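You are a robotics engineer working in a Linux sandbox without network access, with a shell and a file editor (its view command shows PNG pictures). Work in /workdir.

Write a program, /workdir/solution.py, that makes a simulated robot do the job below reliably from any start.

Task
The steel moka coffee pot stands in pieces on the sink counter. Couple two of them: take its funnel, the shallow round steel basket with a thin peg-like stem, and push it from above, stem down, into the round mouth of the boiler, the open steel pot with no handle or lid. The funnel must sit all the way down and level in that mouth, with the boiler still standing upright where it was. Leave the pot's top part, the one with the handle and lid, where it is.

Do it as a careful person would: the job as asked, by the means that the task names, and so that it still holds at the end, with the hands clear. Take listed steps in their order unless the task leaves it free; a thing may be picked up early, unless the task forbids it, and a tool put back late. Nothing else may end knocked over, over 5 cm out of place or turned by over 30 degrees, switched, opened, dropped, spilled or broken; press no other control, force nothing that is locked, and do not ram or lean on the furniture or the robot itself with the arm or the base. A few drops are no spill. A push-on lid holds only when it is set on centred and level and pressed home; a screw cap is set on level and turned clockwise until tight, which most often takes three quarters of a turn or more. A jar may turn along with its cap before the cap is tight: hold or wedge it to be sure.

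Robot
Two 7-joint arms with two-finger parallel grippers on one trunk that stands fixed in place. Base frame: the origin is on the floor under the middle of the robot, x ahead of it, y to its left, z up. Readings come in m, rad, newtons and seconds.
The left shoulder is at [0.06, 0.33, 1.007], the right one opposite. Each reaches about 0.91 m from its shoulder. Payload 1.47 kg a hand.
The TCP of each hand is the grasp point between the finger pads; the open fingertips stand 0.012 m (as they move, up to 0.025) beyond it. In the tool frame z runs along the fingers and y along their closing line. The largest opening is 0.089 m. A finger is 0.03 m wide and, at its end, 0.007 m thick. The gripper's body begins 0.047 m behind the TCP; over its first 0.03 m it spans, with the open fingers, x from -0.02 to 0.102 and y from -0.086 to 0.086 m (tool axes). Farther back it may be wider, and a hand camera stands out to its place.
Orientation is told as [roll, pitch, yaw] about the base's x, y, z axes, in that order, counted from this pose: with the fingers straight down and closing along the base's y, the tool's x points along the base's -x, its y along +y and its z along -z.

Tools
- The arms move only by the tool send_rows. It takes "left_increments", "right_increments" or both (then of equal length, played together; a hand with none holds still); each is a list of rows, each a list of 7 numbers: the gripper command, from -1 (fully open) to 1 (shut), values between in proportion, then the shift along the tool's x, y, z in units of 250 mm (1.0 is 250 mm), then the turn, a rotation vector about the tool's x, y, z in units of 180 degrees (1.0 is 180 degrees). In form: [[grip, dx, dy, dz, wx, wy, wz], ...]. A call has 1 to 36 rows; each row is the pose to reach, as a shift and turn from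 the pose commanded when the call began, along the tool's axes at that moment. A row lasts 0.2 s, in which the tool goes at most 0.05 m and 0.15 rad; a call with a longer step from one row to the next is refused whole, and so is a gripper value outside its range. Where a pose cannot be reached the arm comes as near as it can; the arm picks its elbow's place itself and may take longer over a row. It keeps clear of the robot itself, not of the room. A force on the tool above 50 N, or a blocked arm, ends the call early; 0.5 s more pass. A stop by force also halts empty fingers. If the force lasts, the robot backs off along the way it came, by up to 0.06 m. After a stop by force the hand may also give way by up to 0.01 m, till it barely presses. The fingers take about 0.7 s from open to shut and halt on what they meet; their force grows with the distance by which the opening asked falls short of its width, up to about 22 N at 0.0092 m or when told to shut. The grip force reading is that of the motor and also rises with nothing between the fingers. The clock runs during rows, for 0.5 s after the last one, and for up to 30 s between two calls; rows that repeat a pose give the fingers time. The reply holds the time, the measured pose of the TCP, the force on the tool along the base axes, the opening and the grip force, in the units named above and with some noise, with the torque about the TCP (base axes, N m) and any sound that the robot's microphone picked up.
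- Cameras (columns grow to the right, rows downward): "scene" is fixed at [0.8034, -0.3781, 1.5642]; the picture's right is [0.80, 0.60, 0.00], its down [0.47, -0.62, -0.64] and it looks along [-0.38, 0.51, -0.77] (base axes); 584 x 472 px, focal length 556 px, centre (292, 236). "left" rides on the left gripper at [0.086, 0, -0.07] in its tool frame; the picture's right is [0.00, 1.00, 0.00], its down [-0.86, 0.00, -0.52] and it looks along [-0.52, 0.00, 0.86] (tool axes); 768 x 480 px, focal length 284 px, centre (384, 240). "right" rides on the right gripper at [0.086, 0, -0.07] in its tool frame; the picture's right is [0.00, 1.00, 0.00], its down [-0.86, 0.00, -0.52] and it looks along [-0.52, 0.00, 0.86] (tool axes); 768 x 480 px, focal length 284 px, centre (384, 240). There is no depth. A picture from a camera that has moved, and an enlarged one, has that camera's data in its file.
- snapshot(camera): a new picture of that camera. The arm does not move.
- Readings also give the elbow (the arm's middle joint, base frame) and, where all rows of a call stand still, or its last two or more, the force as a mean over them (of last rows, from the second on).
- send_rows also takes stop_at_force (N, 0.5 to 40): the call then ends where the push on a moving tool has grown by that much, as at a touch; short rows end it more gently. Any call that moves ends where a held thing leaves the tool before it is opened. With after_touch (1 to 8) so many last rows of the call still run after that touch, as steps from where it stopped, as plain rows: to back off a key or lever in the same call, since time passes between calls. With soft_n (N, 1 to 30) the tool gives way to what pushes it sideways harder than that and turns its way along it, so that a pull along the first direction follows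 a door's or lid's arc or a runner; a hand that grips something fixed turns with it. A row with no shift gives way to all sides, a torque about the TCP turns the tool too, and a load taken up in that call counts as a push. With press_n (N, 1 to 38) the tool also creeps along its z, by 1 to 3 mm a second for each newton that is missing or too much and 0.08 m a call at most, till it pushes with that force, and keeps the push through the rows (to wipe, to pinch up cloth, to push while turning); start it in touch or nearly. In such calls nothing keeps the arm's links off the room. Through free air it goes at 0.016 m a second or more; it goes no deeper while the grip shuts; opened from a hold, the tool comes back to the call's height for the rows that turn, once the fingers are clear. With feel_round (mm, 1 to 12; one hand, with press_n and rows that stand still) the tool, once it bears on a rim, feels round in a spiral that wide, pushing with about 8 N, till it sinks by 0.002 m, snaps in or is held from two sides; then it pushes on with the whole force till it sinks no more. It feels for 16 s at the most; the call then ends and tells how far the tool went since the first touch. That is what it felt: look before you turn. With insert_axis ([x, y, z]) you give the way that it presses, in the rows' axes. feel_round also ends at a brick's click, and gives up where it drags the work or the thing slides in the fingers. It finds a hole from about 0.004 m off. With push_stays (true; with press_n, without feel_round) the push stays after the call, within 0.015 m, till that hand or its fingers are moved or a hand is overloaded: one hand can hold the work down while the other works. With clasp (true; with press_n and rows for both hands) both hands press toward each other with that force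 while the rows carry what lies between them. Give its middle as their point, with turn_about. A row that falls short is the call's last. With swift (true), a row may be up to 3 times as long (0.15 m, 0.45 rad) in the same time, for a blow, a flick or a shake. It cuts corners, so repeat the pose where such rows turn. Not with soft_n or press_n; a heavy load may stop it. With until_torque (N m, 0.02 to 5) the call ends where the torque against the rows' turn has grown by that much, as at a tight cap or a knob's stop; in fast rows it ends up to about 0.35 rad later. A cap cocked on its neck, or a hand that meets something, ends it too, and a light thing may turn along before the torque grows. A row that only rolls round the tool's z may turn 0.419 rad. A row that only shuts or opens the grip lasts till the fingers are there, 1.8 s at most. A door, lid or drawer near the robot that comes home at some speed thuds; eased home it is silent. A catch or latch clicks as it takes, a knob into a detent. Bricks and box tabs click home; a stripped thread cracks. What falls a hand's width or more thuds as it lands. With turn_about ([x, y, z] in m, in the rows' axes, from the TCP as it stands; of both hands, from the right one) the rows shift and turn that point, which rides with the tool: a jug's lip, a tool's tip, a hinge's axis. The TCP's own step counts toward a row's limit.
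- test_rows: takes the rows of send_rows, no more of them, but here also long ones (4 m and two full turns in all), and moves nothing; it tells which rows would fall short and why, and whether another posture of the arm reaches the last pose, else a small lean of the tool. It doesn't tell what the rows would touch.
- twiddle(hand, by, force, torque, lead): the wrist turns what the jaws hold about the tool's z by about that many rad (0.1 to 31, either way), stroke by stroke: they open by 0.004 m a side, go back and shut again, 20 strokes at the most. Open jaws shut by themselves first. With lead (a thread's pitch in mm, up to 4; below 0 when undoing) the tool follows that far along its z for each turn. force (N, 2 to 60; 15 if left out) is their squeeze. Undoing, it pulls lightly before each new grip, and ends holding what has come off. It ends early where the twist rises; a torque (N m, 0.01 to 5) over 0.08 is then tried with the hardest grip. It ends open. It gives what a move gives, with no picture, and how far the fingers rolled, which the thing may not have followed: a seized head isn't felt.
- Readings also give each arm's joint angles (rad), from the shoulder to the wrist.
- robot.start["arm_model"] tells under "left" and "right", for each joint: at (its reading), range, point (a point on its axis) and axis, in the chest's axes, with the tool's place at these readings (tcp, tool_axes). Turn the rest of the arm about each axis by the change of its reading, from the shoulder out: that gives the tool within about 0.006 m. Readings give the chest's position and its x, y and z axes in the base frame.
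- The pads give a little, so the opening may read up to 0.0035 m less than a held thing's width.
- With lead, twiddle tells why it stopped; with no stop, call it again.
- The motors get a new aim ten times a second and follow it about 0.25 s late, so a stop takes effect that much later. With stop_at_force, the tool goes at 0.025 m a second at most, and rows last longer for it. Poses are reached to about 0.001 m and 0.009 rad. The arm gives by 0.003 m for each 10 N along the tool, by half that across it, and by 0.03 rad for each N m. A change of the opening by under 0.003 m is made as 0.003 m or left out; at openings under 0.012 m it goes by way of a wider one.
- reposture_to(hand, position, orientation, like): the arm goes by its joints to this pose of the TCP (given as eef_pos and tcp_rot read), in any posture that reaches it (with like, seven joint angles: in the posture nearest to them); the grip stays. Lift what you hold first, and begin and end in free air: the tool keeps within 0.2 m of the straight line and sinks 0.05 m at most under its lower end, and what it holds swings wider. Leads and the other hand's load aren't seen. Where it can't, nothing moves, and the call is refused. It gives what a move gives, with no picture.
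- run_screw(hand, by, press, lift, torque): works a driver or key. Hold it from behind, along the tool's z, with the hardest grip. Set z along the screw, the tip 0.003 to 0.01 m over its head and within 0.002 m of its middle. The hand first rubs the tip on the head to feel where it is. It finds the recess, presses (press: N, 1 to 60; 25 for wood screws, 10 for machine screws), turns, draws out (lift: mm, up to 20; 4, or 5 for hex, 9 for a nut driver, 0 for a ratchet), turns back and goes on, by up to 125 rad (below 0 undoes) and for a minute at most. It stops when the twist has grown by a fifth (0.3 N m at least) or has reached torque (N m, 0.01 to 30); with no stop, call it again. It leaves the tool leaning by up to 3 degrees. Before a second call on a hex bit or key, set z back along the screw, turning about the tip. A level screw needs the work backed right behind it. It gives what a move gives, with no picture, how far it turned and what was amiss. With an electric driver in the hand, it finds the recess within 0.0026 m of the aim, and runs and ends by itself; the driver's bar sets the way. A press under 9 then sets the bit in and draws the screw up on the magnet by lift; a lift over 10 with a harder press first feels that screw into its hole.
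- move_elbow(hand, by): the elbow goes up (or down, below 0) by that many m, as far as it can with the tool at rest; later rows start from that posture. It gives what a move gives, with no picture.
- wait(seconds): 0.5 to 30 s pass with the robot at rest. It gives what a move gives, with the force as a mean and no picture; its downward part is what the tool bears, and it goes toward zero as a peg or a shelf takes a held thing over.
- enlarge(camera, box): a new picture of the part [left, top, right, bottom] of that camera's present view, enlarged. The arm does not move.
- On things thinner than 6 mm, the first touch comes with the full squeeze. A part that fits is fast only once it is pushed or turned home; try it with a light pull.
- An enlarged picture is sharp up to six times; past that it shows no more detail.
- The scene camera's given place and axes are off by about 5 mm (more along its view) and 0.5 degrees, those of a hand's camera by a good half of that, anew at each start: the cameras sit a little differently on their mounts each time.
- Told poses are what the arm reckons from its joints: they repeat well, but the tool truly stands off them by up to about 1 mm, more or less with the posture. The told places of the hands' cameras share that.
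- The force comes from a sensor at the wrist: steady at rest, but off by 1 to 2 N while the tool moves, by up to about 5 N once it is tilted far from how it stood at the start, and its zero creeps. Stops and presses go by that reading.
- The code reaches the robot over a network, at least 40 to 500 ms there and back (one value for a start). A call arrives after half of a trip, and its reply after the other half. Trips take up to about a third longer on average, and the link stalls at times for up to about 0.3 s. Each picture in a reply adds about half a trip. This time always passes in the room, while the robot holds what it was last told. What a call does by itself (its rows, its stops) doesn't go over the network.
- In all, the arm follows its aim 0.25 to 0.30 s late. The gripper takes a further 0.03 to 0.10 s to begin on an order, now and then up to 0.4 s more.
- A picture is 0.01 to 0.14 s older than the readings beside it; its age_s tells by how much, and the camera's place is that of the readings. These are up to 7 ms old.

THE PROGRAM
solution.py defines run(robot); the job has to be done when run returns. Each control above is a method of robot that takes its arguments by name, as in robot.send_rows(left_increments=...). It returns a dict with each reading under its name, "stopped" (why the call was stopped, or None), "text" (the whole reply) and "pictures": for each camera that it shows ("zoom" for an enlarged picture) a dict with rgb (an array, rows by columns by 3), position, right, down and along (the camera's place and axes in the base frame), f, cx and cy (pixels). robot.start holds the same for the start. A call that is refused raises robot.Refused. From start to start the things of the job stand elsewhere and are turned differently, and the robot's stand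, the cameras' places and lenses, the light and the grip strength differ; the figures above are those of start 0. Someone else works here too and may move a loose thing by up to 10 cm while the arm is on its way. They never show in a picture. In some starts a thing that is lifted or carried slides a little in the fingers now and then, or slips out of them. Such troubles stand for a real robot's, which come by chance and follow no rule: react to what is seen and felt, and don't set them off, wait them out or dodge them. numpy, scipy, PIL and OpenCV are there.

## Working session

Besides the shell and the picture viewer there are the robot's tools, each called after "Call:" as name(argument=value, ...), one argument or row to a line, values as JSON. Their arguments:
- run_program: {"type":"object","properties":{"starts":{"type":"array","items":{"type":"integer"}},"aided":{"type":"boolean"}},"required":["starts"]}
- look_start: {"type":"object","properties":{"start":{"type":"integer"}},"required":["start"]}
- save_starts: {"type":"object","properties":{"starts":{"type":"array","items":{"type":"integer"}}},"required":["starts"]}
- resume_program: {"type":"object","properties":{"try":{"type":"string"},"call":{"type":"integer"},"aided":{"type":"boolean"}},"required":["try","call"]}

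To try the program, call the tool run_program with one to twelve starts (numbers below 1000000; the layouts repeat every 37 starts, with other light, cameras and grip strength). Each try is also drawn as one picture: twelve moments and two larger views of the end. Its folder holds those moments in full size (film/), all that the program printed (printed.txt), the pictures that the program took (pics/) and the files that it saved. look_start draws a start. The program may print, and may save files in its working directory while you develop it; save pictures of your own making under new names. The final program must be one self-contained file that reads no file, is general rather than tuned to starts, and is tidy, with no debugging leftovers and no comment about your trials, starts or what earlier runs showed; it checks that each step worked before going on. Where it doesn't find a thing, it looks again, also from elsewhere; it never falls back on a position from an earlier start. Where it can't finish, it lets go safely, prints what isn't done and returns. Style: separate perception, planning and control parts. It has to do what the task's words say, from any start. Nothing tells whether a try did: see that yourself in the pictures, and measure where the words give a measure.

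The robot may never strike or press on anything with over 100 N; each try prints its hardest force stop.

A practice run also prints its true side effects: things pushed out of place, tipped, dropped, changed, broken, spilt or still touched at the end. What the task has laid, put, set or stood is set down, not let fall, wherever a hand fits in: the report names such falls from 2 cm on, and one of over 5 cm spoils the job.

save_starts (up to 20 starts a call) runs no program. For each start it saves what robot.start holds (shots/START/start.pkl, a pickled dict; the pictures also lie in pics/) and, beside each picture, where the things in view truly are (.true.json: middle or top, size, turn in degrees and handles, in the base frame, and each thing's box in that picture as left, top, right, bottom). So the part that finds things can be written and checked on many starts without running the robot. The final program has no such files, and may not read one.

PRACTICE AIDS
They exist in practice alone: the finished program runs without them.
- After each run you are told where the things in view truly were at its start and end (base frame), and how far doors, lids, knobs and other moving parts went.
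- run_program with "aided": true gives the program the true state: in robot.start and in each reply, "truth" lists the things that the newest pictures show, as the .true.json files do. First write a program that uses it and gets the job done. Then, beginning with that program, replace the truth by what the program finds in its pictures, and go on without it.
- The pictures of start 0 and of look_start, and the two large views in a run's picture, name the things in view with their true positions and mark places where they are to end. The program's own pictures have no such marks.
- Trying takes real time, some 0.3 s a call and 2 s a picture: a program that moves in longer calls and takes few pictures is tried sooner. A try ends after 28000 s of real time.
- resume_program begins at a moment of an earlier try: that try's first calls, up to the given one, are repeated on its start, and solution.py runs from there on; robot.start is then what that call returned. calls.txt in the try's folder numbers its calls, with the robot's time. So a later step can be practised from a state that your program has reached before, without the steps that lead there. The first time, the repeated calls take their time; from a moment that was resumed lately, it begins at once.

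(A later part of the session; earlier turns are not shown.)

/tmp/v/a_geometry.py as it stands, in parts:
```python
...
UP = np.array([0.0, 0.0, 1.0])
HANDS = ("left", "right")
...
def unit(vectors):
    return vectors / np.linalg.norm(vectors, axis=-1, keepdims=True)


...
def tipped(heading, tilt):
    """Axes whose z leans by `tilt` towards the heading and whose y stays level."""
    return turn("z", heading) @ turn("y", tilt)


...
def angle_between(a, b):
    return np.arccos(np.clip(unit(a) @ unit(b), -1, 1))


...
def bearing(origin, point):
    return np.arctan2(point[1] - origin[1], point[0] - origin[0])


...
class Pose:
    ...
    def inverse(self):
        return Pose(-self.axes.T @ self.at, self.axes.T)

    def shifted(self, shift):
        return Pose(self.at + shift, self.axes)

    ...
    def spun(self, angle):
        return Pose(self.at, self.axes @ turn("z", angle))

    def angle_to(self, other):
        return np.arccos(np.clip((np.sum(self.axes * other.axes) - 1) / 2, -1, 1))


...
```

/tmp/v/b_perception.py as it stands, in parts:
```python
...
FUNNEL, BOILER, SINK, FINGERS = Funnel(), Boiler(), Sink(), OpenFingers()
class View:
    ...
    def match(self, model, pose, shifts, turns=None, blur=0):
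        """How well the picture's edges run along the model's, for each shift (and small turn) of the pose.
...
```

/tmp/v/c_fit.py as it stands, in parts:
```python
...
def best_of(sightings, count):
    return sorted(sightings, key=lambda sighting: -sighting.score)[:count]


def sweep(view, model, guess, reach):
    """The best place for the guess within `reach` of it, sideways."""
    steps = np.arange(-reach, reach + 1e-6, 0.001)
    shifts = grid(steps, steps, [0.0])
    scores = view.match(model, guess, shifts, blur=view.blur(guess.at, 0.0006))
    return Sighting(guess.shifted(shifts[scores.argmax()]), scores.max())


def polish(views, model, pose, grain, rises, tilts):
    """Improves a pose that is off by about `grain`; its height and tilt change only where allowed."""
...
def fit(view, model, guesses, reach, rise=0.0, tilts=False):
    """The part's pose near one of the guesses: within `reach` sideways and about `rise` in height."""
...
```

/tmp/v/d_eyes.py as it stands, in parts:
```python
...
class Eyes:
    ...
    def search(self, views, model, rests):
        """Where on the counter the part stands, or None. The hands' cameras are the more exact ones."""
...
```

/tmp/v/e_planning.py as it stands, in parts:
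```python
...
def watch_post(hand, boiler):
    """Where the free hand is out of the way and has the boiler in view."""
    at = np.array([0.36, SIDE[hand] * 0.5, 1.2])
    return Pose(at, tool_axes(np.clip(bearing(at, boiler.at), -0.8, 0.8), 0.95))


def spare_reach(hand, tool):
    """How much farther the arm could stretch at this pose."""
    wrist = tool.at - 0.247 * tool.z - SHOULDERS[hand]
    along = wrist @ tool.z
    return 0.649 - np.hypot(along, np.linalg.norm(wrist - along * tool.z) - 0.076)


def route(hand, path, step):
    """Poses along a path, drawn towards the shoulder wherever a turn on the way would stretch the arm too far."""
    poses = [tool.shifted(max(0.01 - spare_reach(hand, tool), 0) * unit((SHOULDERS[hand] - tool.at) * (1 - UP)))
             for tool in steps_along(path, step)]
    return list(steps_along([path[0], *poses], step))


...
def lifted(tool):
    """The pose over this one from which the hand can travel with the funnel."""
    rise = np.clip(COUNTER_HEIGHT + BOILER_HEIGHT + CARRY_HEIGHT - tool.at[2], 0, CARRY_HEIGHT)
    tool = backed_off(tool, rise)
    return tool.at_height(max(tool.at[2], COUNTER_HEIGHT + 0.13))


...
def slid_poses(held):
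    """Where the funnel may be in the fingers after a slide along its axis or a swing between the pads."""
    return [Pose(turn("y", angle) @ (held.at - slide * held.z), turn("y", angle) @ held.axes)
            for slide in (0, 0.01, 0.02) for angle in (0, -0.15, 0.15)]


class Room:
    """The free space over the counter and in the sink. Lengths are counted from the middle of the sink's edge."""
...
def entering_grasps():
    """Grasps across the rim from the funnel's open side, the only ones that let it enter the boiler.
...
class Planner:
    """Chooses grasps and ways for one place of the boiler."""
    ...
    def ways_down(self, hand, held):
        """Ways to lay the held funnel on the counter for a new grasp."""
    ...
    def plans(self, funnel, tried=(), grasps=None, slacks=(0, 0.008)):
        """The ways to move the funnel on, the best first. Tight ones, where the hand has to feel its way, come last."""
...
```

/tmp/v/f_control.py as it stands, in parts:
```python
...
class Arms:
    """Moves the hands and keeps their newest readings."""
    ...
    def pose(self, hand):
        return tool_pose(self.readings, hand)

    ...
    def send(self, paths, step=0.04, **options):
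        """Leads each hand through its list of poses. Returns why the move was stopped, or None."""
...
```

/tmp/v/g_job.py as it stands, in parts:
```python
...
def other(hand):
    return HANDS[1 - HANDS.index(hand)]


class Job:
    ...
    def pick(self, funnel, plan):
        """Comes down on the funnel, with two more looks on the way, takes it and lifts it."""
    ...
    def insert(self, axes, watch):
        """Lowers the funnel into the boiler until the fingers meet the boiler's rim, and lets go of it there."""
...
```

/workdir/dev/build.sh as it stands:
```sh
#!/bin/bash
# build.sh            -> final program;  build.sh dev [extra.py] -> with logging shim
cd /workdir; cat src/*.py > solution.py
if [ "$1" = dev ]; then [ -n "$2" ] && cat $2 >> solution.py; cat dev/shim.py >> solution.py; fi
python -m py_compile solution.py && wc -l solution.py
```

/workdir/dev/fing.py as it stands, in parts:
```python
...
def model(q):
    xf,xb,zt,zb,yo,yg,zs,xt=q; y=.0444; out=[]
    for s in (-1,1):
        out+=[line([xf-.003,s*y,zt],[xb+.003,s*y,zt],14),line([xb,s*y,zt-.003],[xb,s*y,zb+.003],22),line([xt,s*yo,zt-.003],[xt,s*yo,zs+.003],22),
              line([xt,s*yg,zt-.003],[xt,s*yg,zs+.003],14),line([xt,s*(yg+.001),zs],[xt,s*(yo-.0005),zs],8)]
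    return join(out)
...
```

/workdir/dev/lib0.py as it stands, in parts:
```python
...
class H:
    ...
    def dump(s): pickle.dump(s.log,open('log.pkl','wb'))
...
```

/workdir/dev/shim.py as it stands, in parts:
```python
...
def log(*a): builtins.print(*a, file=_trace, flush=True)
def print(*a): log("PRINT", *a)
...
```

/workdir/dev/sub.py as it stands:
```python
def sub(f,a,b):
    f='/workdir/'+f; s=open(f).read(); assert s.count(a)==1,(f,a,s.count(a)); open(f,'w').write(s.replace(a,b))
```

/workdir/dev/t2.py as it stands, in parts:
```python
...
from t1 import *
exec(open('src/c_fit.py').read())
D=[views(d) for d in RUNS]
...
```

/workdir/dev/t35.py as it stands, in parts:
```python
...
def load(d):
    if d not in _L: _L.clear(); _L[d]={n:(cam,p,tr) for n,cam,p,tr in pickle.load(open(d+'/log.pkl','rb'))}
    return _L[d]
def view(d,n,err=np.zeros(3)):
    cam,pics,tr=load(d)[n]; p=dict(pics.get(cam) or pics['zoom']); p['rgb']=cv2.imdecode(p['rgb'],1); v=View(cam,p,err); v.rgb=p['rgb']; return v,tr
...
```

```bash
cd /workdir; grep -n "" runs/038_start154/trace.txt | sed -n 52,75p | cut -c1-230; echo; grep -n "" runs/038_start188/trace.txt | sed -n 178,212p | cut -c1-230
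```

```text
52:    59 see scene boiler 0.63 [ 0.66   -0.1785  0.9318] tilt 0.0 err [  5.   -8.5 -10.2]
53:60 t=109.3 l 19 [0.769  0.3559 0.9804] F [-0.1, 0.0, -0.6] w 0.0888 0.1 f[0.808, 0.323, 0.741] t70 p[0.655, -0.17, 0.897] t2  
54:61 t=114.4 l 22 [0.7692 0.3569 0.8718] F [-0.5, 0.0, -0.4] w 0.0888 0.0 f[0.808, 0.323, 0.741] t70 p[0.655, -0.17, 0.897] t2  
55:    62 see left funnel 0.81 [0.796  0.3623 0.7566] tilt 69.6 err [0.5 0.9 0.6]
56:63 t=118.8 l 16 [0.7834 0.3602 0.8061] F [0.0, -0.4, -0.1] w 0.0888 0.1 f[0.808, 0.323, 0.741] t70 p[0.655, -0.17, 0.897] t2  
57:    64 see left funnel 0.88 [0.7961 0.3616 0.7568] tilt 68.8 err [0.4 0.5 0.2]
58:65 t=122.8 l 14 [0.7956 0.3616 0.7579] F [-0.1, -0.2, -0.3] w 0.0888 0.0 f[0.808, 0.323, 0.741] t70 p[0.655, -0.17, 0.897] t2  
59:66 t=124.6 l 1 [0.7956 0.3619 0.7581] F [-0.1, -0.2, 1.6] w 0.0685 27.5 f[0.809, 0.323, 0.741] t70 p[0.655, -0.17, 0.897] t2  
60:67 t=128.0 l 10 [0.7655 0.3563 0.9786] F [0.1, -0.4, -0.6] w 0.0664 24.0 f[0.779, 0.318, 0.957] t67 p[0.655, -0.17, 0.897] t2  
61:    68 see left funnel 0.72 [0.7673 0.356  0.975 ] tilt 65.8 err [0.  0.5 0.4]
62:69 t=133.8 l 19 [ 0.6565 -0.1678  1.0658] F [-0.2, -0.3, -0.1] w 0.0664 24.1 f[0.659, -0.171, 1.019] t2 p[0.655, -0.17, 0.897] t2  
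63:    70 see left funnel 0.72 [ 0.6586 -0.1702  1.0632] tilt 2.0 err [-0.2 -0.7  0.3]
64:    72 see right boiler 0.57 [ 0.6657 -0.1564  0.9303] tilt 0.0 err [ 10.7  13.6 -11.7]
65:73 t=140.5 l 20 [ 0.6548 -0.1677  0.9733] F [-0.1, -0.3, -0.4] w 0.0664 23.1 f[0.658, -0.169, 0.927] t0 p[0.655, -0.17, 0.897] t2  
66:    74 see left funnel 0.8 [ 0.6569 -0.1698  0.9707] tilt 0.2 err [ 0.  -0.8  0.7]
67:75 t=143.0 l 9 [ 0.6556 -0.1671  0.966 ] F [0.6, 0.6, -0.2] w 0.0664 23.8 f[0.658, -0.169, 0.92] t0 p[0.654, -0.17, 0.897] t2 stopped in row 6 (left hand): the force on the tool changed by as much as was asked; the c 
68:76 t=144.0 l 1 [ 0.6545 -0.168   0.9664] F [0.1, 0.3, -1.8] w 0.0664 23.7 f[0.657, -0.17, 0.92] t0 p[0.653, -0.171, 0.898] t3  
69:    77 see left funnel 0.79 [ 0.6565 -0.1703  0.9638] tilt 0.6 err [-0.1 -0.1  0.8]
70:78 t=145.8 l 1 [ 0.6546 -0.1681  0.9679] F [0.2, -0.3, -0.3] w 0.0888 0.0 f[0.641, -0.188, 0.9] t19 p[0.642, -0.182, 0.898] t3  
71:79 t=147.3 l 3 [ 0.6563 -0.17    1.0174] F [-0.2, -0.5, 0.1] w 0.0888 0.0 f[0.641, -0.188, 0.9] t19 p[0.642, -0.182, 0.898] t3  
72:    80 see left boiler 0.9 [ 0.6436 -0.1813  0.9415] tilt 0.0 err [ 1.6  0.7 -1.5]
73:    80 see left funnel 0.67 [ 0.6484 -0.1778  0.9415] tilt 1.8 err [ 8.8 10.3 -1.5]
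74:PRINT Looking again, as the funnel is not seen in the boiler.
75:81 t=149.1 l 3 [ 0.6561 -0.1704  1.0595] F [0.0, 0.0, -0.7] w 0.0888 0.1 f[0.641, -0.188, 0.9] t19 p[0.642, -0.182, 0.898] t3  

178:    194 see left boiler 0.78 [ 0.6165 -0.172   0.9382] tilt 0.0 err [ 2.5  0.  -1.8]
179:    196 see scene boiler 0.75 [ 0.6059 -0.169   0.9481] tilt 0.0 err [-8.1  3.   8.1]
180:197 t=399.8 r 19 [ 0.6637 -0.0293  1.0135] F [-1.9, -0.6, 0.7] w 0.0887 0.1 f[0.697, -0.049, 0.874] t65 p[0.614, -0.172, 0.895] t0  
181:198 t=400.7 r 1 [ 0.6626 -0.029   1.0107] F [-1.9, -0.2, 0.4] w 0.0887 0.0 f[0.697, -0.049, 0.874] t65 p[0.614, -0.172, 0.895] t0  
182:    199 see right funnel 0.81 [ 0.664  -0.0307  0.8929] tilt 64.7 err [ 1.  -0.5  0.5]
183:200 t=406.6 r 23 [ 0.6631 -0.0309  0.9435] F [-2.0, -0.3, 0.6] w 0.0887 0.0 f[0.697, -0.049, 0.874] t65 p[0.614, -0.172, 0.895] t0  
184:    201 see right funnel 0.88 [ 0.6641 -0.0304  0.893 ] tilt 64.6 err [ 1.  -0.4  0.5]
185:202 t=410.3 r 12 [ 0.6639 -0.0301  0.8939] F [-1.7, -0.4, 0.3] w 0.0887 0.0 f[0.697, -0.049, 0.874] t65 p[0.614, -0.172, 0.895] t0  
186:203 t=412.0 r 1 [ 0.6639 -0.0297  0.8941] F [-1.4, -0.2, 0.6] w 0.0669 20.0 f[0.7, -0.051, 0.875] t63 p[0.614, -0.172, 0.895] t0  
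187:204 t=413.9 r 6 [ 0.6622 -0.0312  1.014 ] F [-1.6, -0.2, 0.1] w 0.0669 19.8 f[0.699, -0.052, 0.995] t63 p[0.614, -0.172, 0.895] t0  
188:    205 see right funnel 0.56 [ 0.6851 -0.0444  1.0048] tilt 62.3 err [ 19.2 -11.2 -10.1]
189:206 t=419.2 r 19 [ 0.6177 -0.1708  1.0877] F [-1.9, -0.3, 0.1] w 0.0669 18.9 f[0.616, -0.172, 1.041] t2 p[0.614, -0.172, 0.895] t0  
190:    207 see right funnel 0.59 [ 0.6142 -0.1726  1.0553] tilt 1.7 err [  0.2   0.2 -27.7]
191:    209 see left boiler 0.78 [ 0.6165 -0.1721  0.9382] tilt 0.0 err [ 2.5 -0.1 -1.8]
192:210 t=426.0 r 23 [ 0.6176 -0.1703  0.9803] F [-1.5, -0.8, 0.0] w 0.0663 19.2 f[0.616, -0.172, 0.933] t3 p[0.614, -0.172, 0.895] t0  
193:    211 see right funnel 0.55 [ 0.6133 -0.1716  0.9463] tilt 3.4 err [ -0.4  -0.7 -29.6]
194:212 t=427.8 r 2 [ 0.6194 -0.1724  0.9816] F [-1.1, -0.5, 0.0] w 0.0663 19.7 f[0.615, -0.172, 0.934] t1 p[0.614, -0.172, 0.895] t0  
195:    213 see right funnel 0.56 [ 0.6146 -0.1746  0.9527] tilt 9.7 err [  4.5   3.9 -23.7]
196:214 t=429.9 r 4 [ 0.6223 -0.1662  0.9763] F [-1.2, -0.4, 0.2] w 0.0663 19.2 f[0.613, -0.172, 0.93] t9 p[0.614, -0.172, 0.895] t0  
197:    215 see right funnel 0.52 [ 0.6152 -0.171   0.9505] tilt 4.1 err [  4.9  -0.4 -22.4]
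198:216 t=431.7 r 2 [ 0.6219 -0.169   0.9736] F [-1.0, -0.5, 0.4] w 0.0663 18.9 f[0.609, -0.174, 0.928] t12 p[0.614, -0.172, 0.895] t0  
199:    217 see right funnel 0.52 [ 0.6124 -0.1723  0.9466] tilt 3.3 err [  2.4  -0.5 -24.3]
200:218 t=433.6 r 2 [ 0.6231 -0.1708  0.9747] F [-1.6, -0.7, 0.2] w 0.0663 19.5 f[0.613, -0.173, 0.928] t7 p[0.614, -0.172, 0.895] t0  
201:    219 see right funnel 0.52 [ 0.615  -0.1739  0.9499] tilt 7.3 err [  6.3   2.4 -20.8]
202:220 t=435.4 r 2 [ 0.624  -0.1671  0.9725] F [-0.7, -0.2, 0.4] w 0.0663 19.2 f[0.609, -0.173, 0.927] t14 p[0.614, -0.172, 0.895] t0  
203:    221 see right funnel 0.51 [ 0.6136 -0.1695  0.9492] tilt 2.0 err [  5.3   2.2 -20.8]
204:PRINT Looking again, as the funnel does not go into the boiler.
205:222 t=436.9 r 1 [ 0.6242 -0.1672  0.9726] F [-0.7, -0.4, 0.4] w 0.0663 19.1 f[0.609, -0.173, 0.927] t14 p[0.614, -0.172, 0.895] t0  
206:223 t=438.4 r 4 [ 0.6228 -0.1649  1.0599] F [-0.7, -0.6, 0.3] w 0.0663 19.8 f[0.608, -0.17, 1.014] t14 p[0.614, -0.172, 0.895] t0  
207:    226 see left boiler 0.82 [ 0.6165 -0.1723  0.938 ] tilt 0.0 err [ 2.5 -0.3 -2. ]
208:    227 see scene boiler 0.71 [ 0.6059 -0.1682  0.9472] tilt 0.0 err [-8.1  3.8  7.2]
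209:228 t=445.5 r 1 [ 0.6231 -0.165   1.0596] F [-0.7, -0.4, 0.3] w 0.0663 19.5 f[0.608, -0.171, 1.014] t14 p[0.614, -0.172, 0.895] t0  
210:229 t=453.4 r 36 [ 0.6235 -0.165   0.9877] F [-0.4, -0.3, 0.3] w 0.0663 19.6 f[0.609, -0.17, 0.942] t14 p[0.614, -0.172, 0.895] t0  
211:230 t=456.5 r 36 [ 0.6233 -0.1646  0.9696] F [-1.0, -0.7, 0.9] w 0.0663 19.4 f[0.608, -0.17, 0.924] t14 p[0.614, -0.172, 0.895] t0 stopped in row 11 (right hand): the force on the tool changed by as much as was asked; the 
212:231 t=457.6 r 1 [ 0.6233 -0.1645  0.9698] F [-1.0, 0.0, 0.8] w 0.0887 0.1 f[0.612, -0.165, 0.897] t19 p[0.614, -0.172, 0.895] t0  
```

```bash
cd /workdir; cat > dev/s7.py <<'E'
import glob,re,numpy as np
rows=[]
for f in sorted(glob.glob('runs/0[23]*/trace.txt')):
    L=open(f).read().split('\n')
    for i,l in enumerate(L):
        if l.startswith('PLAN') and 'direct' in l:
            hand=l.split()[1]
            for m in L[i+1:i+6]:
                g=re.search(r'see (\w+) boiler ([\d.]+) \[(.*?)\] tilt .* err \[(.*)\]',m)
                if g and g[1]==hand:
                    e=np.array(g[4].split(),float); 
                    t=[re.search(r'p\[.*?\] t(\d+)',x) for x in L[i+1:i+4]]; t=[int(x[1]) for x in t if x]
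                    rows.append((*e,float(g[2]),t[0] if t else -1)); break
r=np.array(rows); print(len(r))
for name,s in (('level',r[:,4]==0),('tilted',r[:,4]>0)):
    print(name,s.sum()); print(np.percentile(r[s,:4],[0,2,10,50,90,98,100],axis=0).round(2))
E
python dev/s7.py
```

```text
181
level 161
[[-1.4  -1.5  -3.4   0.87]
 [-1.4  -1.26 -1.66  0.9 ]
 [-1.1  -0.6  -1.1   0.95]
 [-0.2   0.1   0.    1.01]
 [ 0.5   0.7   0.8   1.06]
 [ 0.9   1.38  1.28  1.1 ]
 [ 1.1   2.    3.8   1.11]]
tilted 20
[[ 1.2  -0.7  -0.9   0.9 ]
 [ 1.24 -0.66 -0.71  0.9 ]
 [ 1.39 -0.51 -0.22  0.93]
 [ 1.8  -0.1   0.4   0.96]
 [ 2.3   0.21  0.71  0.98]
 [ 2.36  0.55  0.86  0.99]
 [ 2.4   0.7   0.9   0.99]]
```

```bash
cd /workdir; nproc; ls runs/*/log.pkl | wc -l; cat > dev/t37.py <<'E'
# build the set of pictures of a held funnel with a reference pose
exec(open('dev/t35.py').read().split("if __name__")[0])
from multiprocessing import Pool
def one(d):
    out=[]; w={}
    try: L=open(d+'/trace.txt').read().split('\n')
    except: return out
    for l in L:
        g=re.match(r'\d+ t=\S+ ([lr]) .* w ([\d.]+) ',l)
        if g: w[g[1]]=float(g[2])
        g=re.match(r'\s+(\d+) see (left|right) funnel ([\d.]+) \[(.*?)\] tilt .* err \[(.*)\]',l)
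        if g and .06<w.get(g[2][0],1)<.075 and int(g[1]) in load(d):
            v,tr=view(d,int(g[1])); rim=np.array(g[4].split(),float); e=np.array(g[5].split(),float)/1e3; c=np.array(tr['f']['centre'])
            z=unit(rim-c-e); ref=Pose(c+.043*z,tipped(bearing(np.zeros(3),z),angle_between(z,UP)))
            s=fit(v,FUNNEL,[ref],.007,.004,True)
            if np.linalg.norm(s.pose.at-ref.at)<.009 and s.score>.55:
                out.append((d,int(g[1]),s.pose.at,s.pose.axes,s.score,np.linalg.norm(e)))
    return out
if __name__=='__main__':
    ds=sorted(x[:-8] for x in glob.glob('runs/0[23]*/log.pkl'))
    with Pool() as p: r=sum(p.map(one,ds,1),[])
    print(len(ds),len(r),sum(x[5]>.005 for x in r)); pickle.dump(r,open('dev/held.pkl','wb'))
E
time OMP_NUM_THREADS=1 OPENBLAS_NUM_THREADS=1 python dev/t37.py
```

```text
2
96
62 149 6
real	0m18.230s
user	0m29.937s
sys	0m2.327s
```

```bash
cd /workdir; cat > dev/t38.py <<'E'
# check_hold variants on logged pictures with perturbed last-known poses
exec(open('dev/t35.py').read().split("if __name__")[0])
from multiprocessing import Pool
def fit2(view, model, guesses, reach, rise=0.0, tilts=False):
    heights = np.linspace(-rise, rise, 2 * round(rise / 0.004) + 1)
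    starts = []
    for guess in guesses:
        sight = unit(view.eye - guess.at)
        tries = [sweep(view, model, guess.spun(spin).shifted(sight * height / sight[2]), reach)
                   for height in heights for spin in np.arange(4) / 4 * model.period]
        starts += best_of(tries, max(8 // len(guesses), 2))
    for grain, count in ((0.0012, len(starts)), (0.0007, max(4,len(starts)//3)), (0.0004, 2)):
        starts = [polish([view], model, start.pose, grain, rise > 0, tilts) for start in best_of(starts, count)]
    return best_of(starts, 1)[0]
def fit3(view, model, guesses, *a):
    return best_of([fit(view,model,[g],*a) for g in guesses],1)[0]
V={'old':fit,'per':fit2,'sep':fit3}
def one(a):
    k,(d,n,at,axes,score,e)=a; v,tr=view(d,n); ref=Pose(at,axes); rng=np.random.default_rng(k); out=[]
    right=v.axes[0]; 
    for slide in (0,rng.uniform(0,.022)):
        R=Rotation.from_rotvec(right*(rng.uniform(-.2,.2) if slide else 0)+rng.normal(0,.025,3)).as_matrix()
        last=Pose(ref.at+slide*ref.z+rng.normal(0,.0015,3),R@ref.axes)
        tool=Pose(last.at,np.array([np.cross(right,v.axes[2]),right,v.axes[2]]).T)
        gs=[tool@p for p in slid_poses(tool.inverse()@last)]
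        row=[]
        for name,f in V.items():
            t=time.time(); s=f(v,FUNNEL,gs,.006,.004,True); row.append((np.linalg.norm(s.pose.at-ref.at)*1e3,np.degrees(angle_between(s.pose.z,ref.z)),s.score-score,time.time()-t))
        out.append(row)
    return out
if __name__=='__main__':
    S=pickle.load(open('dev/held.pkl','rb'))
    with Pool() as p: r=np.array(p.map(one,list(enumerate(S)),4))
    for j,case in enumerate(('unslid','slid')):
        for i,name in enumerate(V):
            x=r[:,j,i]; print(case,name,'bad>3mm',(x[:,0]>3).sum(),'>10',(x[:,0]>10).sum(),'tilt>2',(x[:,1]>2).sum(),'dscore',x[:,2].mean().round(3),'t',x[:,3].mean().round(2))
    for k in range(len(S)):
        if (r[k,:,1:,0]>3).any(): print(S[k][:2],round(S[k][4],2),r[k,:,:,0].round(0).tolist(),r[k,:,:,2].round(2).tolist())
E
time OMP_NUM_THREADS=1 OPENBLAS_NUM_THREADS=1 python dev/t38.py
```

```text
multiprocessing.pool.RemoteTraceback: 
"""
Traceback (most recent call last):
  File "/workdir/dev/t38.py", line 28, in one
    t=time.time(); s=f(v,FUNNEL,gs,.006,.004,True); row.append((np.linalg.norm(s.pose.at-ref.at)*1e3,np.degrees(angle_between(s.pose.z,ref.z)),s.score-score,time.time()-t))
                     ~^^^^^^^^^^^^^^^^^^^^^^^^^^^^
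  File "<string>", line 370, in fit
  File "<string>", line 345, in sweep
  File "<string>", line 302, in match
cv2.error: OpenCV(4.12.0) /io/opencv/modules/imgproc/src/imgwarp.cpp:1703: error: (-215:Assertion failed) !_map1.empty() in function 'remap'

"""

The above exception was the direct cause of the following exception:

Traceback (most recent call last):
  File "/workdir/dev/t38.py", line 33, in <module>
    with Pool() as p: r=np.array(p.map(one,list(enumerate(S)),4))
                                 ~~~~~^^^^^^^^^^^^^^^^^^^^^^^^^^
cv2.error: OpenCV(4.12.0) /io/opencv/modules/imgproc/src/imgwarp.cpp:1703: error: (-215:Assertion failed) !_map1.empty() in function 'remap'


real	4m24.288s
user	8m30.251s
sys	0m2.592s
```

```bash
cd /workdir; python - <<'E'
import sys; sys.path.insert(0,'dev')
from sub import sub
sub('src/c_fit.py','''        sight = unit(view.eye - guess.at)
        starts += [sweep(view, model, guess.spun(spin).shifted(sight * height / sight[2]), reach)
''','''        sight = unit(view.eye - guess.at)
        upward = sight / sight[2] if sight[2] > 0.3 else UP
        starts += [sweep(view, model, guess.spun(spin).shifted(height * upward), reach)
''')
sub('dev/t38.py','''        tries = [sweep(view, model, guess.spun(spin).shifted(sight * height / sight[2]), reach)''','''        upward = sight / sight[2] if sight[2] > 0.3 else UP
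        tries = [sweep(view, model, guess.spun(spin).shifted(height * upward), reach)''')
E
time OMP_NUM_THREADS=1 OPENBLAS_NUM_THREADS=1 python dev/t38.py
```

```text
unslid old bad>3mm 0 >10 0 tilt>2 0 dscore 0.0 t 0.2
unslid per bad>3mm 0 >10 0 tilt>2 0 dscore 0.0 t 0.31
unslid sep bad>3mm 0 >10 0 tilt>2 0 dscore 0.001 t 1.26
slid old bad>3mm 0 >10 0 tilt>2 0 dscore 0.0 t 0.2
slid per bad>3mm 0 >10 0 tilt>2 0 dscore 0.0 t 0.31
slid sep bad>3mm 0 >10 0 tilt>2 0 dscore 0.001 t 1.27
real	4m33.484s
user	8m47.057s
sys	0m2.706s
```

```bash
cd /workdir; cat > dev/t39.py <<'E'
exec(open('dev/t38.py').read().split("if __name__")[0])
def fit0(view, model, guesses, reach, rise=0.0, tilts=False):
    heights = np.linspace(-rise, rise, 2 * round(rise / 0.004) + 1)
    starts = []
    for guess in guesses:
        sight = unit(view.eye - guess.at)
        starts += [sweep(view, model, guess.spun(spin).shifted(sight * height / sight[2]), reach)
                   for height in heights for spin in np.arange(4) / 4 * model.period]
    for grain, count in ((0.0012, 8), (0.0007, 4), (0.0004, 2)):
        starts = [polish([view], model, start.pose, grain, rise > 0, tilts) for start in best_of(starts, count)]
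    return best_of(starts, 1)[0]
d='runs/038_start188'
v,tr=view(d,201); rim=np.array([0.6641,-0.0304,0.893]); c=np.array(tr['f']['centre'])+[.001,-.0004,.0005]; z=unit(rim-c)
s=fit(v,FUNNEL,[Pose(rim,tipped(bearing(np.zeros(3),z),angle_between(z,UP)))],.007,.004,True); print(s.score,s.pose.at,s.pose.z, v.axes)
v2,tr=view(d,205)
last=s.pose.shifted(np.array([0.6622,-0.0312,1.014])-[0.6639,-0.0301,0.8939])
print('sight',unit(v2.eye-last.at),np.linalg.norm(v2.eye-last.at))
right=v2.axes[0]; tool=Pose(last.at,np.array([np.cross(right,v2.axes[2]),right,v2.axes[2]]).T)
gs=[tool@p for p in slid_poses(tool.inverse()@last)]
for f in (fit0,fit,fit2,fit3):
    r=f(v2,FUNNEL,gs,.006,.004,True); print(f.__name__,round(r.score,2),((r.pose.at-last.at)*1e3).round(1))
E
python dev/t39.py; grep -n "PLAN" runs/038_start188/trace.txt | head -5
```

```text
9:PLAN right direct w 0.069 alpha 35 head 29 lean 35 slant 0 tests 1 at [0.62 0.03 0.93] f[0.677, -0.013, 0.893] t0
39:PLAN right direct w 0.069 alpha 35 head 7 lean 35 slant -1 tests 1 at [0.62 0.03 0.94] f[0.678, -0.017, 0.893] t0
69:PLAN left direct w 0.069 alpha 35 head -33 lean 33 slant 0 tests 1 at [0.63 0.03 0.94] f[0.679, -0.018, 0.893] t0
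107:PLAN left direct w 0.069 alpha 44 head 47 lean -18 slant 13 tests 1 at [0.66 0.32 0.76] f[0.69, 0.243, 0.738] t64
144:PLAN left regrasp w 0.025 alpha 45 head -71 lean 26 slant -26 tests 1 at [0.72 0.29 0.75] f[0.734, 0.225, 0.738] t65Traceback (most recent call last):
  File "/workdir/dev/t39.py", line 1, in <module>
    exec(open('dev/t38.py').read().split("if __name__")[0])
    ~~~~^^^^^^^^^^^^^^^^^^^^^^^^^^^^^^^^^^^^^^^^^^^^^^^^^^^
  File "<string>", line 2
    exec(open('dev/t35.py').read().split("
                                         ^
SyntaxError: unterminated string literal (detected at line 2)
```

```bash
cd /workdir; sed -i '1s/.*/exec(open("dev\/t38.py").read().rsplit("if __name__",1)[0])/' dev/t39.py; python dev/t39.py; grep -n "PLAN" runs/038_start188/trace.txt | sed -n 6p
```

```text
0.8768342137336731 [ 0.654  -0.0292  0.8943] [-0.7875  0.4416  0.4298] [[ 0.4922  0.8704  0.0115]
 [ 0.4179 -0.2478  0.8741]
 [ 0.7636 -0.4254 -0.4857]]
sight [-0.838   0.5165  0.1761] 0.1019530139404526
fit0 0.54 [ 21.4 -13.3  -9.1]
fit 0.55 [ 21.3 -13.5  -9.3]
fit2 0.72 [ 3.7 -1.7  2.3]
fit3 0.72 [ 3.7 -1.7  2.3]
174:PLAN right direct w 0.069 alpha 35 head 148 lean -30 slant 0 tests 1 at [0.62 0.02 0.89] f[0.697, -0.049, 0.874] t65
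```

```bash
cd /workdir; python - <<'E'
import sys; sys.path.insert(0,'dev')
from sub import sub
sub('src/c_fit.py','''        starts += [sweep(view, model, guess.spun(spin).shifted(height * upward), reach)
                   for height in heights for spin in np.arange(4) / 4 * model.period]
    for grain, count in ((0.0012, 8), (0.0007, 4), (0.0004, 2)):
''','''        sightings = [sweep(view, model, guess.spun(spin).shifted(height * upward), reach)
                     for height in heights for spin in np.arange(4) / 4 * model.period]
        starts += best_of(sightings, max(8 // len(guesses), 2))
    for grain, count in ((0.0012, len(starts)), (0.0007, 6), (0.0004, 2)):
''')
E
python dev/t39.py; grep -n "fell short" -B4 runs/038_start217/trace.txt runs/038_start157/trace.txt | cut -c1-250; grep -n "PLAN" runs/038_start217/trace.txt
```

```text
0.8768342137336731 [ 0.654  -0.0292  0.8943] [-0.7875  0.4416  0.4298] [[ 0.4922  0.8704  0.0115]
 [ 0.4179 -0.2478  0.8741]
 [ 0.7636 -0.4254 -0.4857]]
sight [-0.838   0.5165  0.1761] 0.1019530139404526
fit0 0.54 [ 21.4 -13.3  -9.1]
fit 0.72 [ 3.7 -1.7  2.3]
fit2 0.72 [ 3.7 -1.7  2.3]
fit3 0.72 [ 3.7 -1.7  2.3]
runs/038_start217/trace.txt-50-    55 see left boiler 0.96 [ 0.6569 -0.1821  0.9427] tilt 0.0 err [ 1.9 -0.1  0.7]
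runs/038_start217/trace.txt-51-    57 see right boiler 0.62 [ 0.6538 -0.1815  0.9398] tilt 0.0 err [-1.2  0.5 -2.2]
runs/038_start217/trace.txt-52-    59 see scene boiler 0.63 [ 0.663  -0.1772  0.9331] tilt 0.0 err [ 8.   4.8 -8.9]
runs/038_start217/trace.txt-53-60 t=121.7 l 23 [0.732  0.2354 0.9979] F [0.1, -0.1, -0.3] w 0.0888 0.1 f[0.79, 0.348, 0.738] t65 p[0.655, -0.182, 0.897] t2  REACH
runs/038_start217/trace.txt:54:PRINT Looking again, as the left hand fell short of its aim.
--
runs/038_start217/trace.txt-79-    85 see left boiler 0.97 [ 0.6573 -0.1822  0.9427] tilt 0.0 err [ 2.3 -0.2  0.7]
runs/038_start217/trace.txt-80-    87 see right boiler 0.66 [ 0.6533 -0.1818  0.9401] tilt 0.0 err [-1.7  0.2 -1.9]
runs/038_start217/trace.txt-81-    89 see scene boiler 0.61 [ 0.6622 -0.1782  0.9358] tilt 0.0 err [ 7.2  3.8 -6.2]
runs/038_start217/trace.txt-82-90 t=195.2 l 23 [0.7382 0.2561 0.9972] F [0.2, -0.1, -0.4] w 0.0888 0.1 f[0.79, 0.348, 0.738] t65 p[0.655, -0.182, 0.897] t2  REACH
runs/038_start217/trace.txt:83:PRINT Looking again, as the left hand fell short of its aim.
--
runs/038_start157/trace.txt-234-    240 see left boiler 0.99 [ 0.725  -0.0939  0.9397] tilt 0.0 err [-0.   0.1 -0.3]
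runs/038_start157/trace.txt-235-    242 see right boiler 0.82 [ 0.7279 -0.0957  0.9371] tilt 0.0 err [ 2.9 -1.7 -2.9]
runs/038_start157/trace.txt-236-    244 see scene boiler 0.79 [ 0.7219 -0.0875  0.9317] tilt 0.0 err [-3.1  6.5 -8.3]
runs/038_start157/trace.txt-237-245 t=640.1 l 24 [0.7617 0.0651 1.0164] F [-0.1, -0.3, 0.6] w 0.0888 0.0 f[0.8, 0.064, 0.874] t65 p[0.725, -0.094, 0.895] t0  REACH
runs/038_start157/trace.txt:238:PRINT Looking again, as the left hand fell short of its aim.
9:PLAN left direct w 0.069 alpha 44 head -15 lean 45 slant 0 tests 1 at [0.76 0.05 0.94] f[0.851, 0.096, 0.893] t0
47:PLAN left direct w 0.069 alpha 35 head 152 lean -30 slant 0 tests 1 at [0.66 0.32 0.76] f[0.79, 0.348, 0.738] t65
76:PLAN left direct w 0.069 alpha 54 head 152 lean -9 slant 0 tests 1 at [0.66 0.32 0.76] f[0.79, 0.348, 0.738] t65
105:PLAN left direct w 0.069 alpha 44 head 145 lean -18 slant 13 tests 1 at [0.66 0.32 0.76] f[0.79, 0.348, 0.738] t65
142:PLAN left regrasp w 0.069 alpha 100 head 9 lean 36 slant 0 tests 1 at [0.68 0.32 0.76] f[0.735, 0.364, 0.738] t64
172:PLAN left direct w 0.069 alpha 35 head 159 lean -29 slant 0 tests 1 at [0.62 0.03 0.89] f[0.753, 0.062, 0.874] t65
```

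```bash
cd /workdir; ls runs/038_start217; sed -n 48,64p runs/038_start217/calls.txt | cut -c1-400; cat dev/resume.py; sed -n 45,58p runs/038_start217/trace.txt | cut -c1-220
```

```text
calls.txt
film
film.png
log.pkl
pics
printed.txt
solution.py
trace.txt
48 97.2 s send_rows
49 97.7 s snapshot
50 99.5 s send_rows
51 99.8 s snapshot
52 107.6 s test_rows
53 112.2 s send_rows
54 112.6 s snapshot
55 113.3 s enlarge
56 114.0 s snapshot
57 114.7 s enlarge
58 115.4 s snapshot
59 116.0 s enlarge
60 121.7 s send_rows
61 123.5 s send_rows
62 124.6 s send_rows
63 130.6 s send_rows
64 131.0 s snapshot


def resumed(robot):
    robot.start = dict(robot.start)
    robot.start["pictures"] = {h: robot.snapshot(camera=h)["pictures"][h] for h in HANDS}
    job = Job(robot)
    job.hand = min(HANDS, key=lambda h: job.arms.pose(h).at[2])
    job.boiler = Pose(np.array(TRUTH["p"]["centre"]) + 0.045 * UP, np.eye(3))
    return job
50 t=99.5 r 3 [ 0.3595 -0.4998  1.2   ] F [-0.7, -0.2, 0.7] w 0.0888 0.0 f[0.79, 0.348, 0.738] t65 p[0.655, -0.182, 0.897] t2  
FALLEN 0.74 [0.7556 0.3664 0.7571] tilt 65 err 1
PLAN left direct w 0.069 alpha 35 head 152 lean -30 slant 0 tests 1 at [0.66 0.32 0.76] f[0.79, 0.348, 0.738] t65
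53 t=112.2 l 17 [ 0.6586 -0.1795  1.0535] F [0.4, -0.3, 0.3] w 0.0888 0.1 f[0.79, 0.348, 0.738] t65 p[0.655, -0.182, 0.897] t2  
53 t=112.2 r 17 [ 0.3608 -0.5005  1.2   ] F [-0.8, 0.0, 0.5] w 0.0888 0.1 f[0.79, 0.348, 0.738] t65 p[0.655, -0.182, 0.897] t2  
    55 see left boiler 0.96 [ 0.6569 -0.1821  0.9427] tilt 0.0 err [ 1.9 -0.1  0.7]
    57 see right boiler 0.62 [ 0.6538 -0.1815  0.9398] tilt 0.0 err [-1.2  0.5 -2.2]
    59 see scene boiler 0.63 [ 0.663  -0.1772  0.9331] tilt 0.0 err [ 8.   4.8 -8.9]
60 t=121.7 l 23 [0.732  0.2354 0.9979] F [0.1, -0.1, -0.3] w 0.0888 0.1 f[0.79, 0.348, 0.738] t65 p[0.655, -0.182, 0.897] t2  REACH
PRINT Looking again, as the left hand fell short of its aim.
61 t=123.5 l 4 [0.7288 0.2558 1.0563] F [0.5, 0.4, -0.2] w 0.0888 0.1 f[0.79, 0.348, 0.738] t65 p[0.655, -0.182, 0.897] t2  
62 t=124.6 l 1 [0.7289 0.2557 1.0563] F [0.3, -0.1, -0.2] w 0.0888 0.1 f[0.79, 0.348, 0.738] t65 p[0.655, -0.182, 0.897] t2  
63 t=130.6 l 21 [0.4198 0.2512 1.1812] F [0.1, -0.5, -0.2] w 0.0888 0.0 f[0.79, 0.348, 0.738] t65 p[0.655, -0.182, 0.897] t2  
63 t=130.6 r 21 [ 0.4206 -0.2501  1.1782] F [-0.6, 0.1, 0.7] w 0.0888 0.1 f[0.79, 0.348, 0.738] t65 p[0.655, -0.182, 0.897] t2  
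```

```bash
cd /workdir; cat > dev/x13.py <<'E'

def run(robot):
    arms = Arms(robot)
    for h in HANDS: arms.readings.update(robot.wait(seconds=.5))
    boiler = Pose(np.array([0.6569,-0.1821,0.9427]), np.eye(3))
    sink = np.array([0.7556,0.3664,0.85]) - np.array([.66,.32,.85]) + [.643,.343,.85] - [0,0,.85]; sink[2] = .85
    rim = np.array([0.7556,0.3664,0.7571]); z = unit(rim - [0.79,0.348,0.738])
    funnel = Pose(rim, tipped(bearing(np.zeros(3), z), angle_between(z, UP)))
    room = Room(sink, boiler)
    plan = next(Planner(room).plans(funnel))
    log('head', np.degrees(np.arctan2(plan.pick.axes[0, 1], -plan.pick.axes[1, 1])), plan.hand, 'turn', np.degrees(plan.way.start.angle_to(lifted(plan.pick))))
    paths = lambda p: {plan.hand: p, other(plan.hand): [watch_post(other(plan.hand), boiler)]}
    log(robot.test_rows(**arms.rows(paths(plan.path)))["text"])
    arms.send(paths([plan.way.start])); log(arms.readings['left_joint angles'], arms.readings['left_elbow'])
    log(robot.test_rows(**arms.rows({plan.hand: plan.path[1:]}))["text"])
    tr = route(plan.hand, [arms.pose(plan.hand), lifted(plan.pick)], .04)
    log([round(spare_reach(plan.hand, t), 3) for t in tr])
    log(robot.test_rows(**arms.rows({plan.hand: tr}))["text"])
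    arms.send({plan.hand: [lifted(plan.pick)]}); log(arms.readings["text"])
    log([(a['range']) for a in ARM] if 'ARM' in globals() else '')
E
dev/build.sh dev dev/x13.py; python - <<'E'
import pickle,glob
s=pickle.load(open(sorted(glob.glob('shots/*/start.pkl'))[0],'rb')); print(s['arm_model']['left'])
E
```

```text
1172 solution.py
{'at': [1.30708, -0.57247, -0.54768, 2.00748, -0.28536, 1.6352, -2.3274], 'range': [[-3.05433, 3.05433], [-2.02458, 2.05949], [-3.05433, 3.05433], [-0.05236, 3.15905], [-3.05433, 3.05433], [-1.65806, 3.10669], [-3.05433, 3.05433]], 'point': [[0.06, 0.33, 0.0], [0.06, 0.33, 0.0], [0.0186, 0.4832, 0.2463], [0.0548, 0.454, 0.2706], [0.3021, 0.2238, 0.3665], [0.3021, 0.2238, 0.3665], [0.3541, 0.1685, 0.2695]], 'axis': [[0.0, 0.0, -1.0], [0.9655, 0.2606, 0.0], [0.1412, -0.523, -0.8405], [0.7102, 0.6451, -0.2821], [-0.6847, 0.726, -0.0636], [0.7275, 0.6861, -0.0012], [0.0014, 0.0003, 1.0]], 'slides': [False, False, False, False, False, False, False], 'tcp': [0.3539, 0.1685, 0.1197], 'tool_axes': [[-1.0, 0.0005, 0.0014], [0.0005, 1.0, -0.0003], [-0.0014, -0.0003, -1.0]]}
```

Call:
resume_program(
  try="038_start217",
  call=51,
  aided=true,
)

```text
start 217: the program ran to its end; ended at 115 s after 7 calls; force stops 0; side effects: none; picture: runs/039_start217/film.png
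truly, at the start (base frame, m): moka funnel middle [0.851, 0.096, 0.893], turned -114.0 degrees; moka pot middle [0.655, -0.182, 0.897], turned 91.0 degrees; sponge middle [0.581, -0.429, 0.87]
truly, at the end (base frame, m): moka funnel middle [0.79, 0.348, 0.738], turned -52.0 degrees; sponge middle [0.581, -0.429, 0.87]; kettle lid middle [0.884, -0.128, 1.065], turned to -0.0 degrees (shut 0.0, open 82.0); kettle base middle [0.882, -0.124, 0.862], turned -80.0 degrees; coffee bean jar lid middle [0.56, -0.81, 0.964], turned -90.0 degrees; blue cloth middle [0.88, -0.125, 0.851], its own corners [[0.777, -0.225, 0.851], [0.974, -0.23, 0.851], [0.98, -0.032, 0.853], [0.783, -0.026, 0.851]], 100% lying open; electric kettle middle [0.889, -0.155, 0.966], turned -80.0 degrees
truly, parts that move: moka lid turns from 0 (shut) to 100 (open) degrees: -0 at the start, -0 to -0 on the way, -0 at the end; kettle lid turns from 0 (shut) to 82 (open) degrees: -0 at the start, -0 to -0 on the way, -0 at the end; kettle switch turns from 0 (shut) to 14 (open) degrees: 0 at the start, 0 to 0 on the way, 0 at the end
```

```bash
cd /workdir; cat runs/039_start217/trace.txt | cut -c1-900
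```

```text
head 151.85839876773824 left turn 169.4123859299732
every row is in reach
4 t=107.7 l 17 [ 0.6562 -0.1826  1.0623] F [0.7, 0.1, 0.3] w 0.0888 0.1 f[0.79, 0.348, 0.738] t65 p[0.655, -0.182, 0.897] t2  
4 t=107.7 r 17 [ 0.3606 -0.4997  1.1998] F [-0.7, 0.2, 0.3] w 0.0888 0.0 f[0.79, 0.348, 0.738] t65 p[0.655, -0.182, 0.897] t2  
[-1.991, -0.899, 2.201, 0.937, 0.867, 0.986, -0.325] [0.2, 0.1198, 1.1651]
left hand would fall short: row 1, 2, 3, 4, 5, 6 (row 1: joint 2, 5, 7 at its end (1 is at the shoulder); short by 0.111 m and 0.576 rad; another posture of the arm reaches the last pose)
[np.float64(0.038), np.float64(0.048), np.float64(0.057), np.float64(0.065), np.float64(0.072), np.float64(0.079), np.float64(0.084), np.float64(0.089), np.float64(0.094), np.float64(0.098), np.float64(0.101), np.float64(0.104), np.float64(0.106), np.float64(0.108), np.float64(0.109), np.float64(0.11), np.float64(0.11), np.float64(0.11), np.float64(0.109), np.float64(0.107), np.float64(0.105), np.float64(0.102), np.float64(0.098)]
left hand would fall short: row 19, 20, 21, 22, 23 (row 19: joint 2, 5, 7 at its end (1 is at the shoulder); short by 0.013 m and 0.07 rad; another posture of the arm reaches the last pose)
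7 t=114.9 l 23 [0.7364 0.2576 0.9975] F [0.4, -0.2, -0.2] w 0.0888 0.1 f[0.79, 0.348, 0.738] t65 p[0.655, -0.182, 0.897] t2  REACH
clock: 114.9
left_eef_pos: [0.7364, 0.2576, 0.9975]
left_tcp_rot: [-0.314, -0.378, 0.14]
left_force: [0.4, -0.2, -0.2]
left_moment: [0.04, 0.05, 0.01]
left_gripper_width: 0.0888
left_gripper_force: 0.1
left_joint angles: [-2.862, -2.016, 0.33, 1.576, 3.06, 2.241, -3.063]
left_elbow: [0.3391, 0.2681, 0.926]
left hand out of reach, approached as far as the arm can: row 19 (row 19: joint 2, 5, 7 at its end (1 is at the shoulder); short by 0.013 m and 0.07 rad)
right_eef_pos: [0.3606, -0.4999, 1.1998]
right_tcp_rot: [-0.004, 0.951, -2.338]
right_force: [-0.4, 0.1, 0.5]
right_moment: [-0.05, 0.03, -0.04]
right_gripper_width: 0.0888
right_gripper_force: 0.0
right_joint angles: [0.557, -1.145, -0.878, 2.1, -0.028, 1.333, -0.991]
right_elbow: [-0.1339, -0.4981, 1.158]
left joints allow a turn about the tool's z of: [0.0, -6.283]
chest position: [-0.0001, 0.0002, 1.0068]
chest axes: [[1.0, 0.0, 0.0], [0.0, 1.0, 0.0], [0.0, 0.0, 1.0]]

END f[0.79, 0.348, 0.738] t65 p[0.655, -0.182, 0.897] t2
```

```bash
cd /workdir; cat > dev/t40.py <<'E'
exec(open('dev/t35.py').read().split("if __name__")[0])
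room=Room(np.array([.687,.292,.85]),Pose(np.array([0.6165,-0.172,.938]),np.eye(3)))
P=Planner(room); print(len(P.rests))
for g in list(entering_grasps())[::2]:
    for slide in (0,.01,.025):
        held=Pose(g.held.at-slide*g.held.z,g.held.axes)
        print(round(np.degrees(g.cost)),slide,[len(list(P.ways_down(h,held))) for h in HANDS])
E
python dev/t40.py
```

```text
19
10 0 [10, 9]
10 0.01 [10, 7]
10 0.025 [10, 8]
0 0 [12, 12]
0 0.01 [11, 11]
0 0.025 [10, 9]
10 0 [26, 25]
10 0.01 [22, 20]
10 0.025 [21, 18]
20 0 [26, 25]
20 0.01 [26, 25]
20 0.025 [25, 23]
30 0 [41, 40]
30 0.01 [38, 37]
30 0.025 [27, 27]
```

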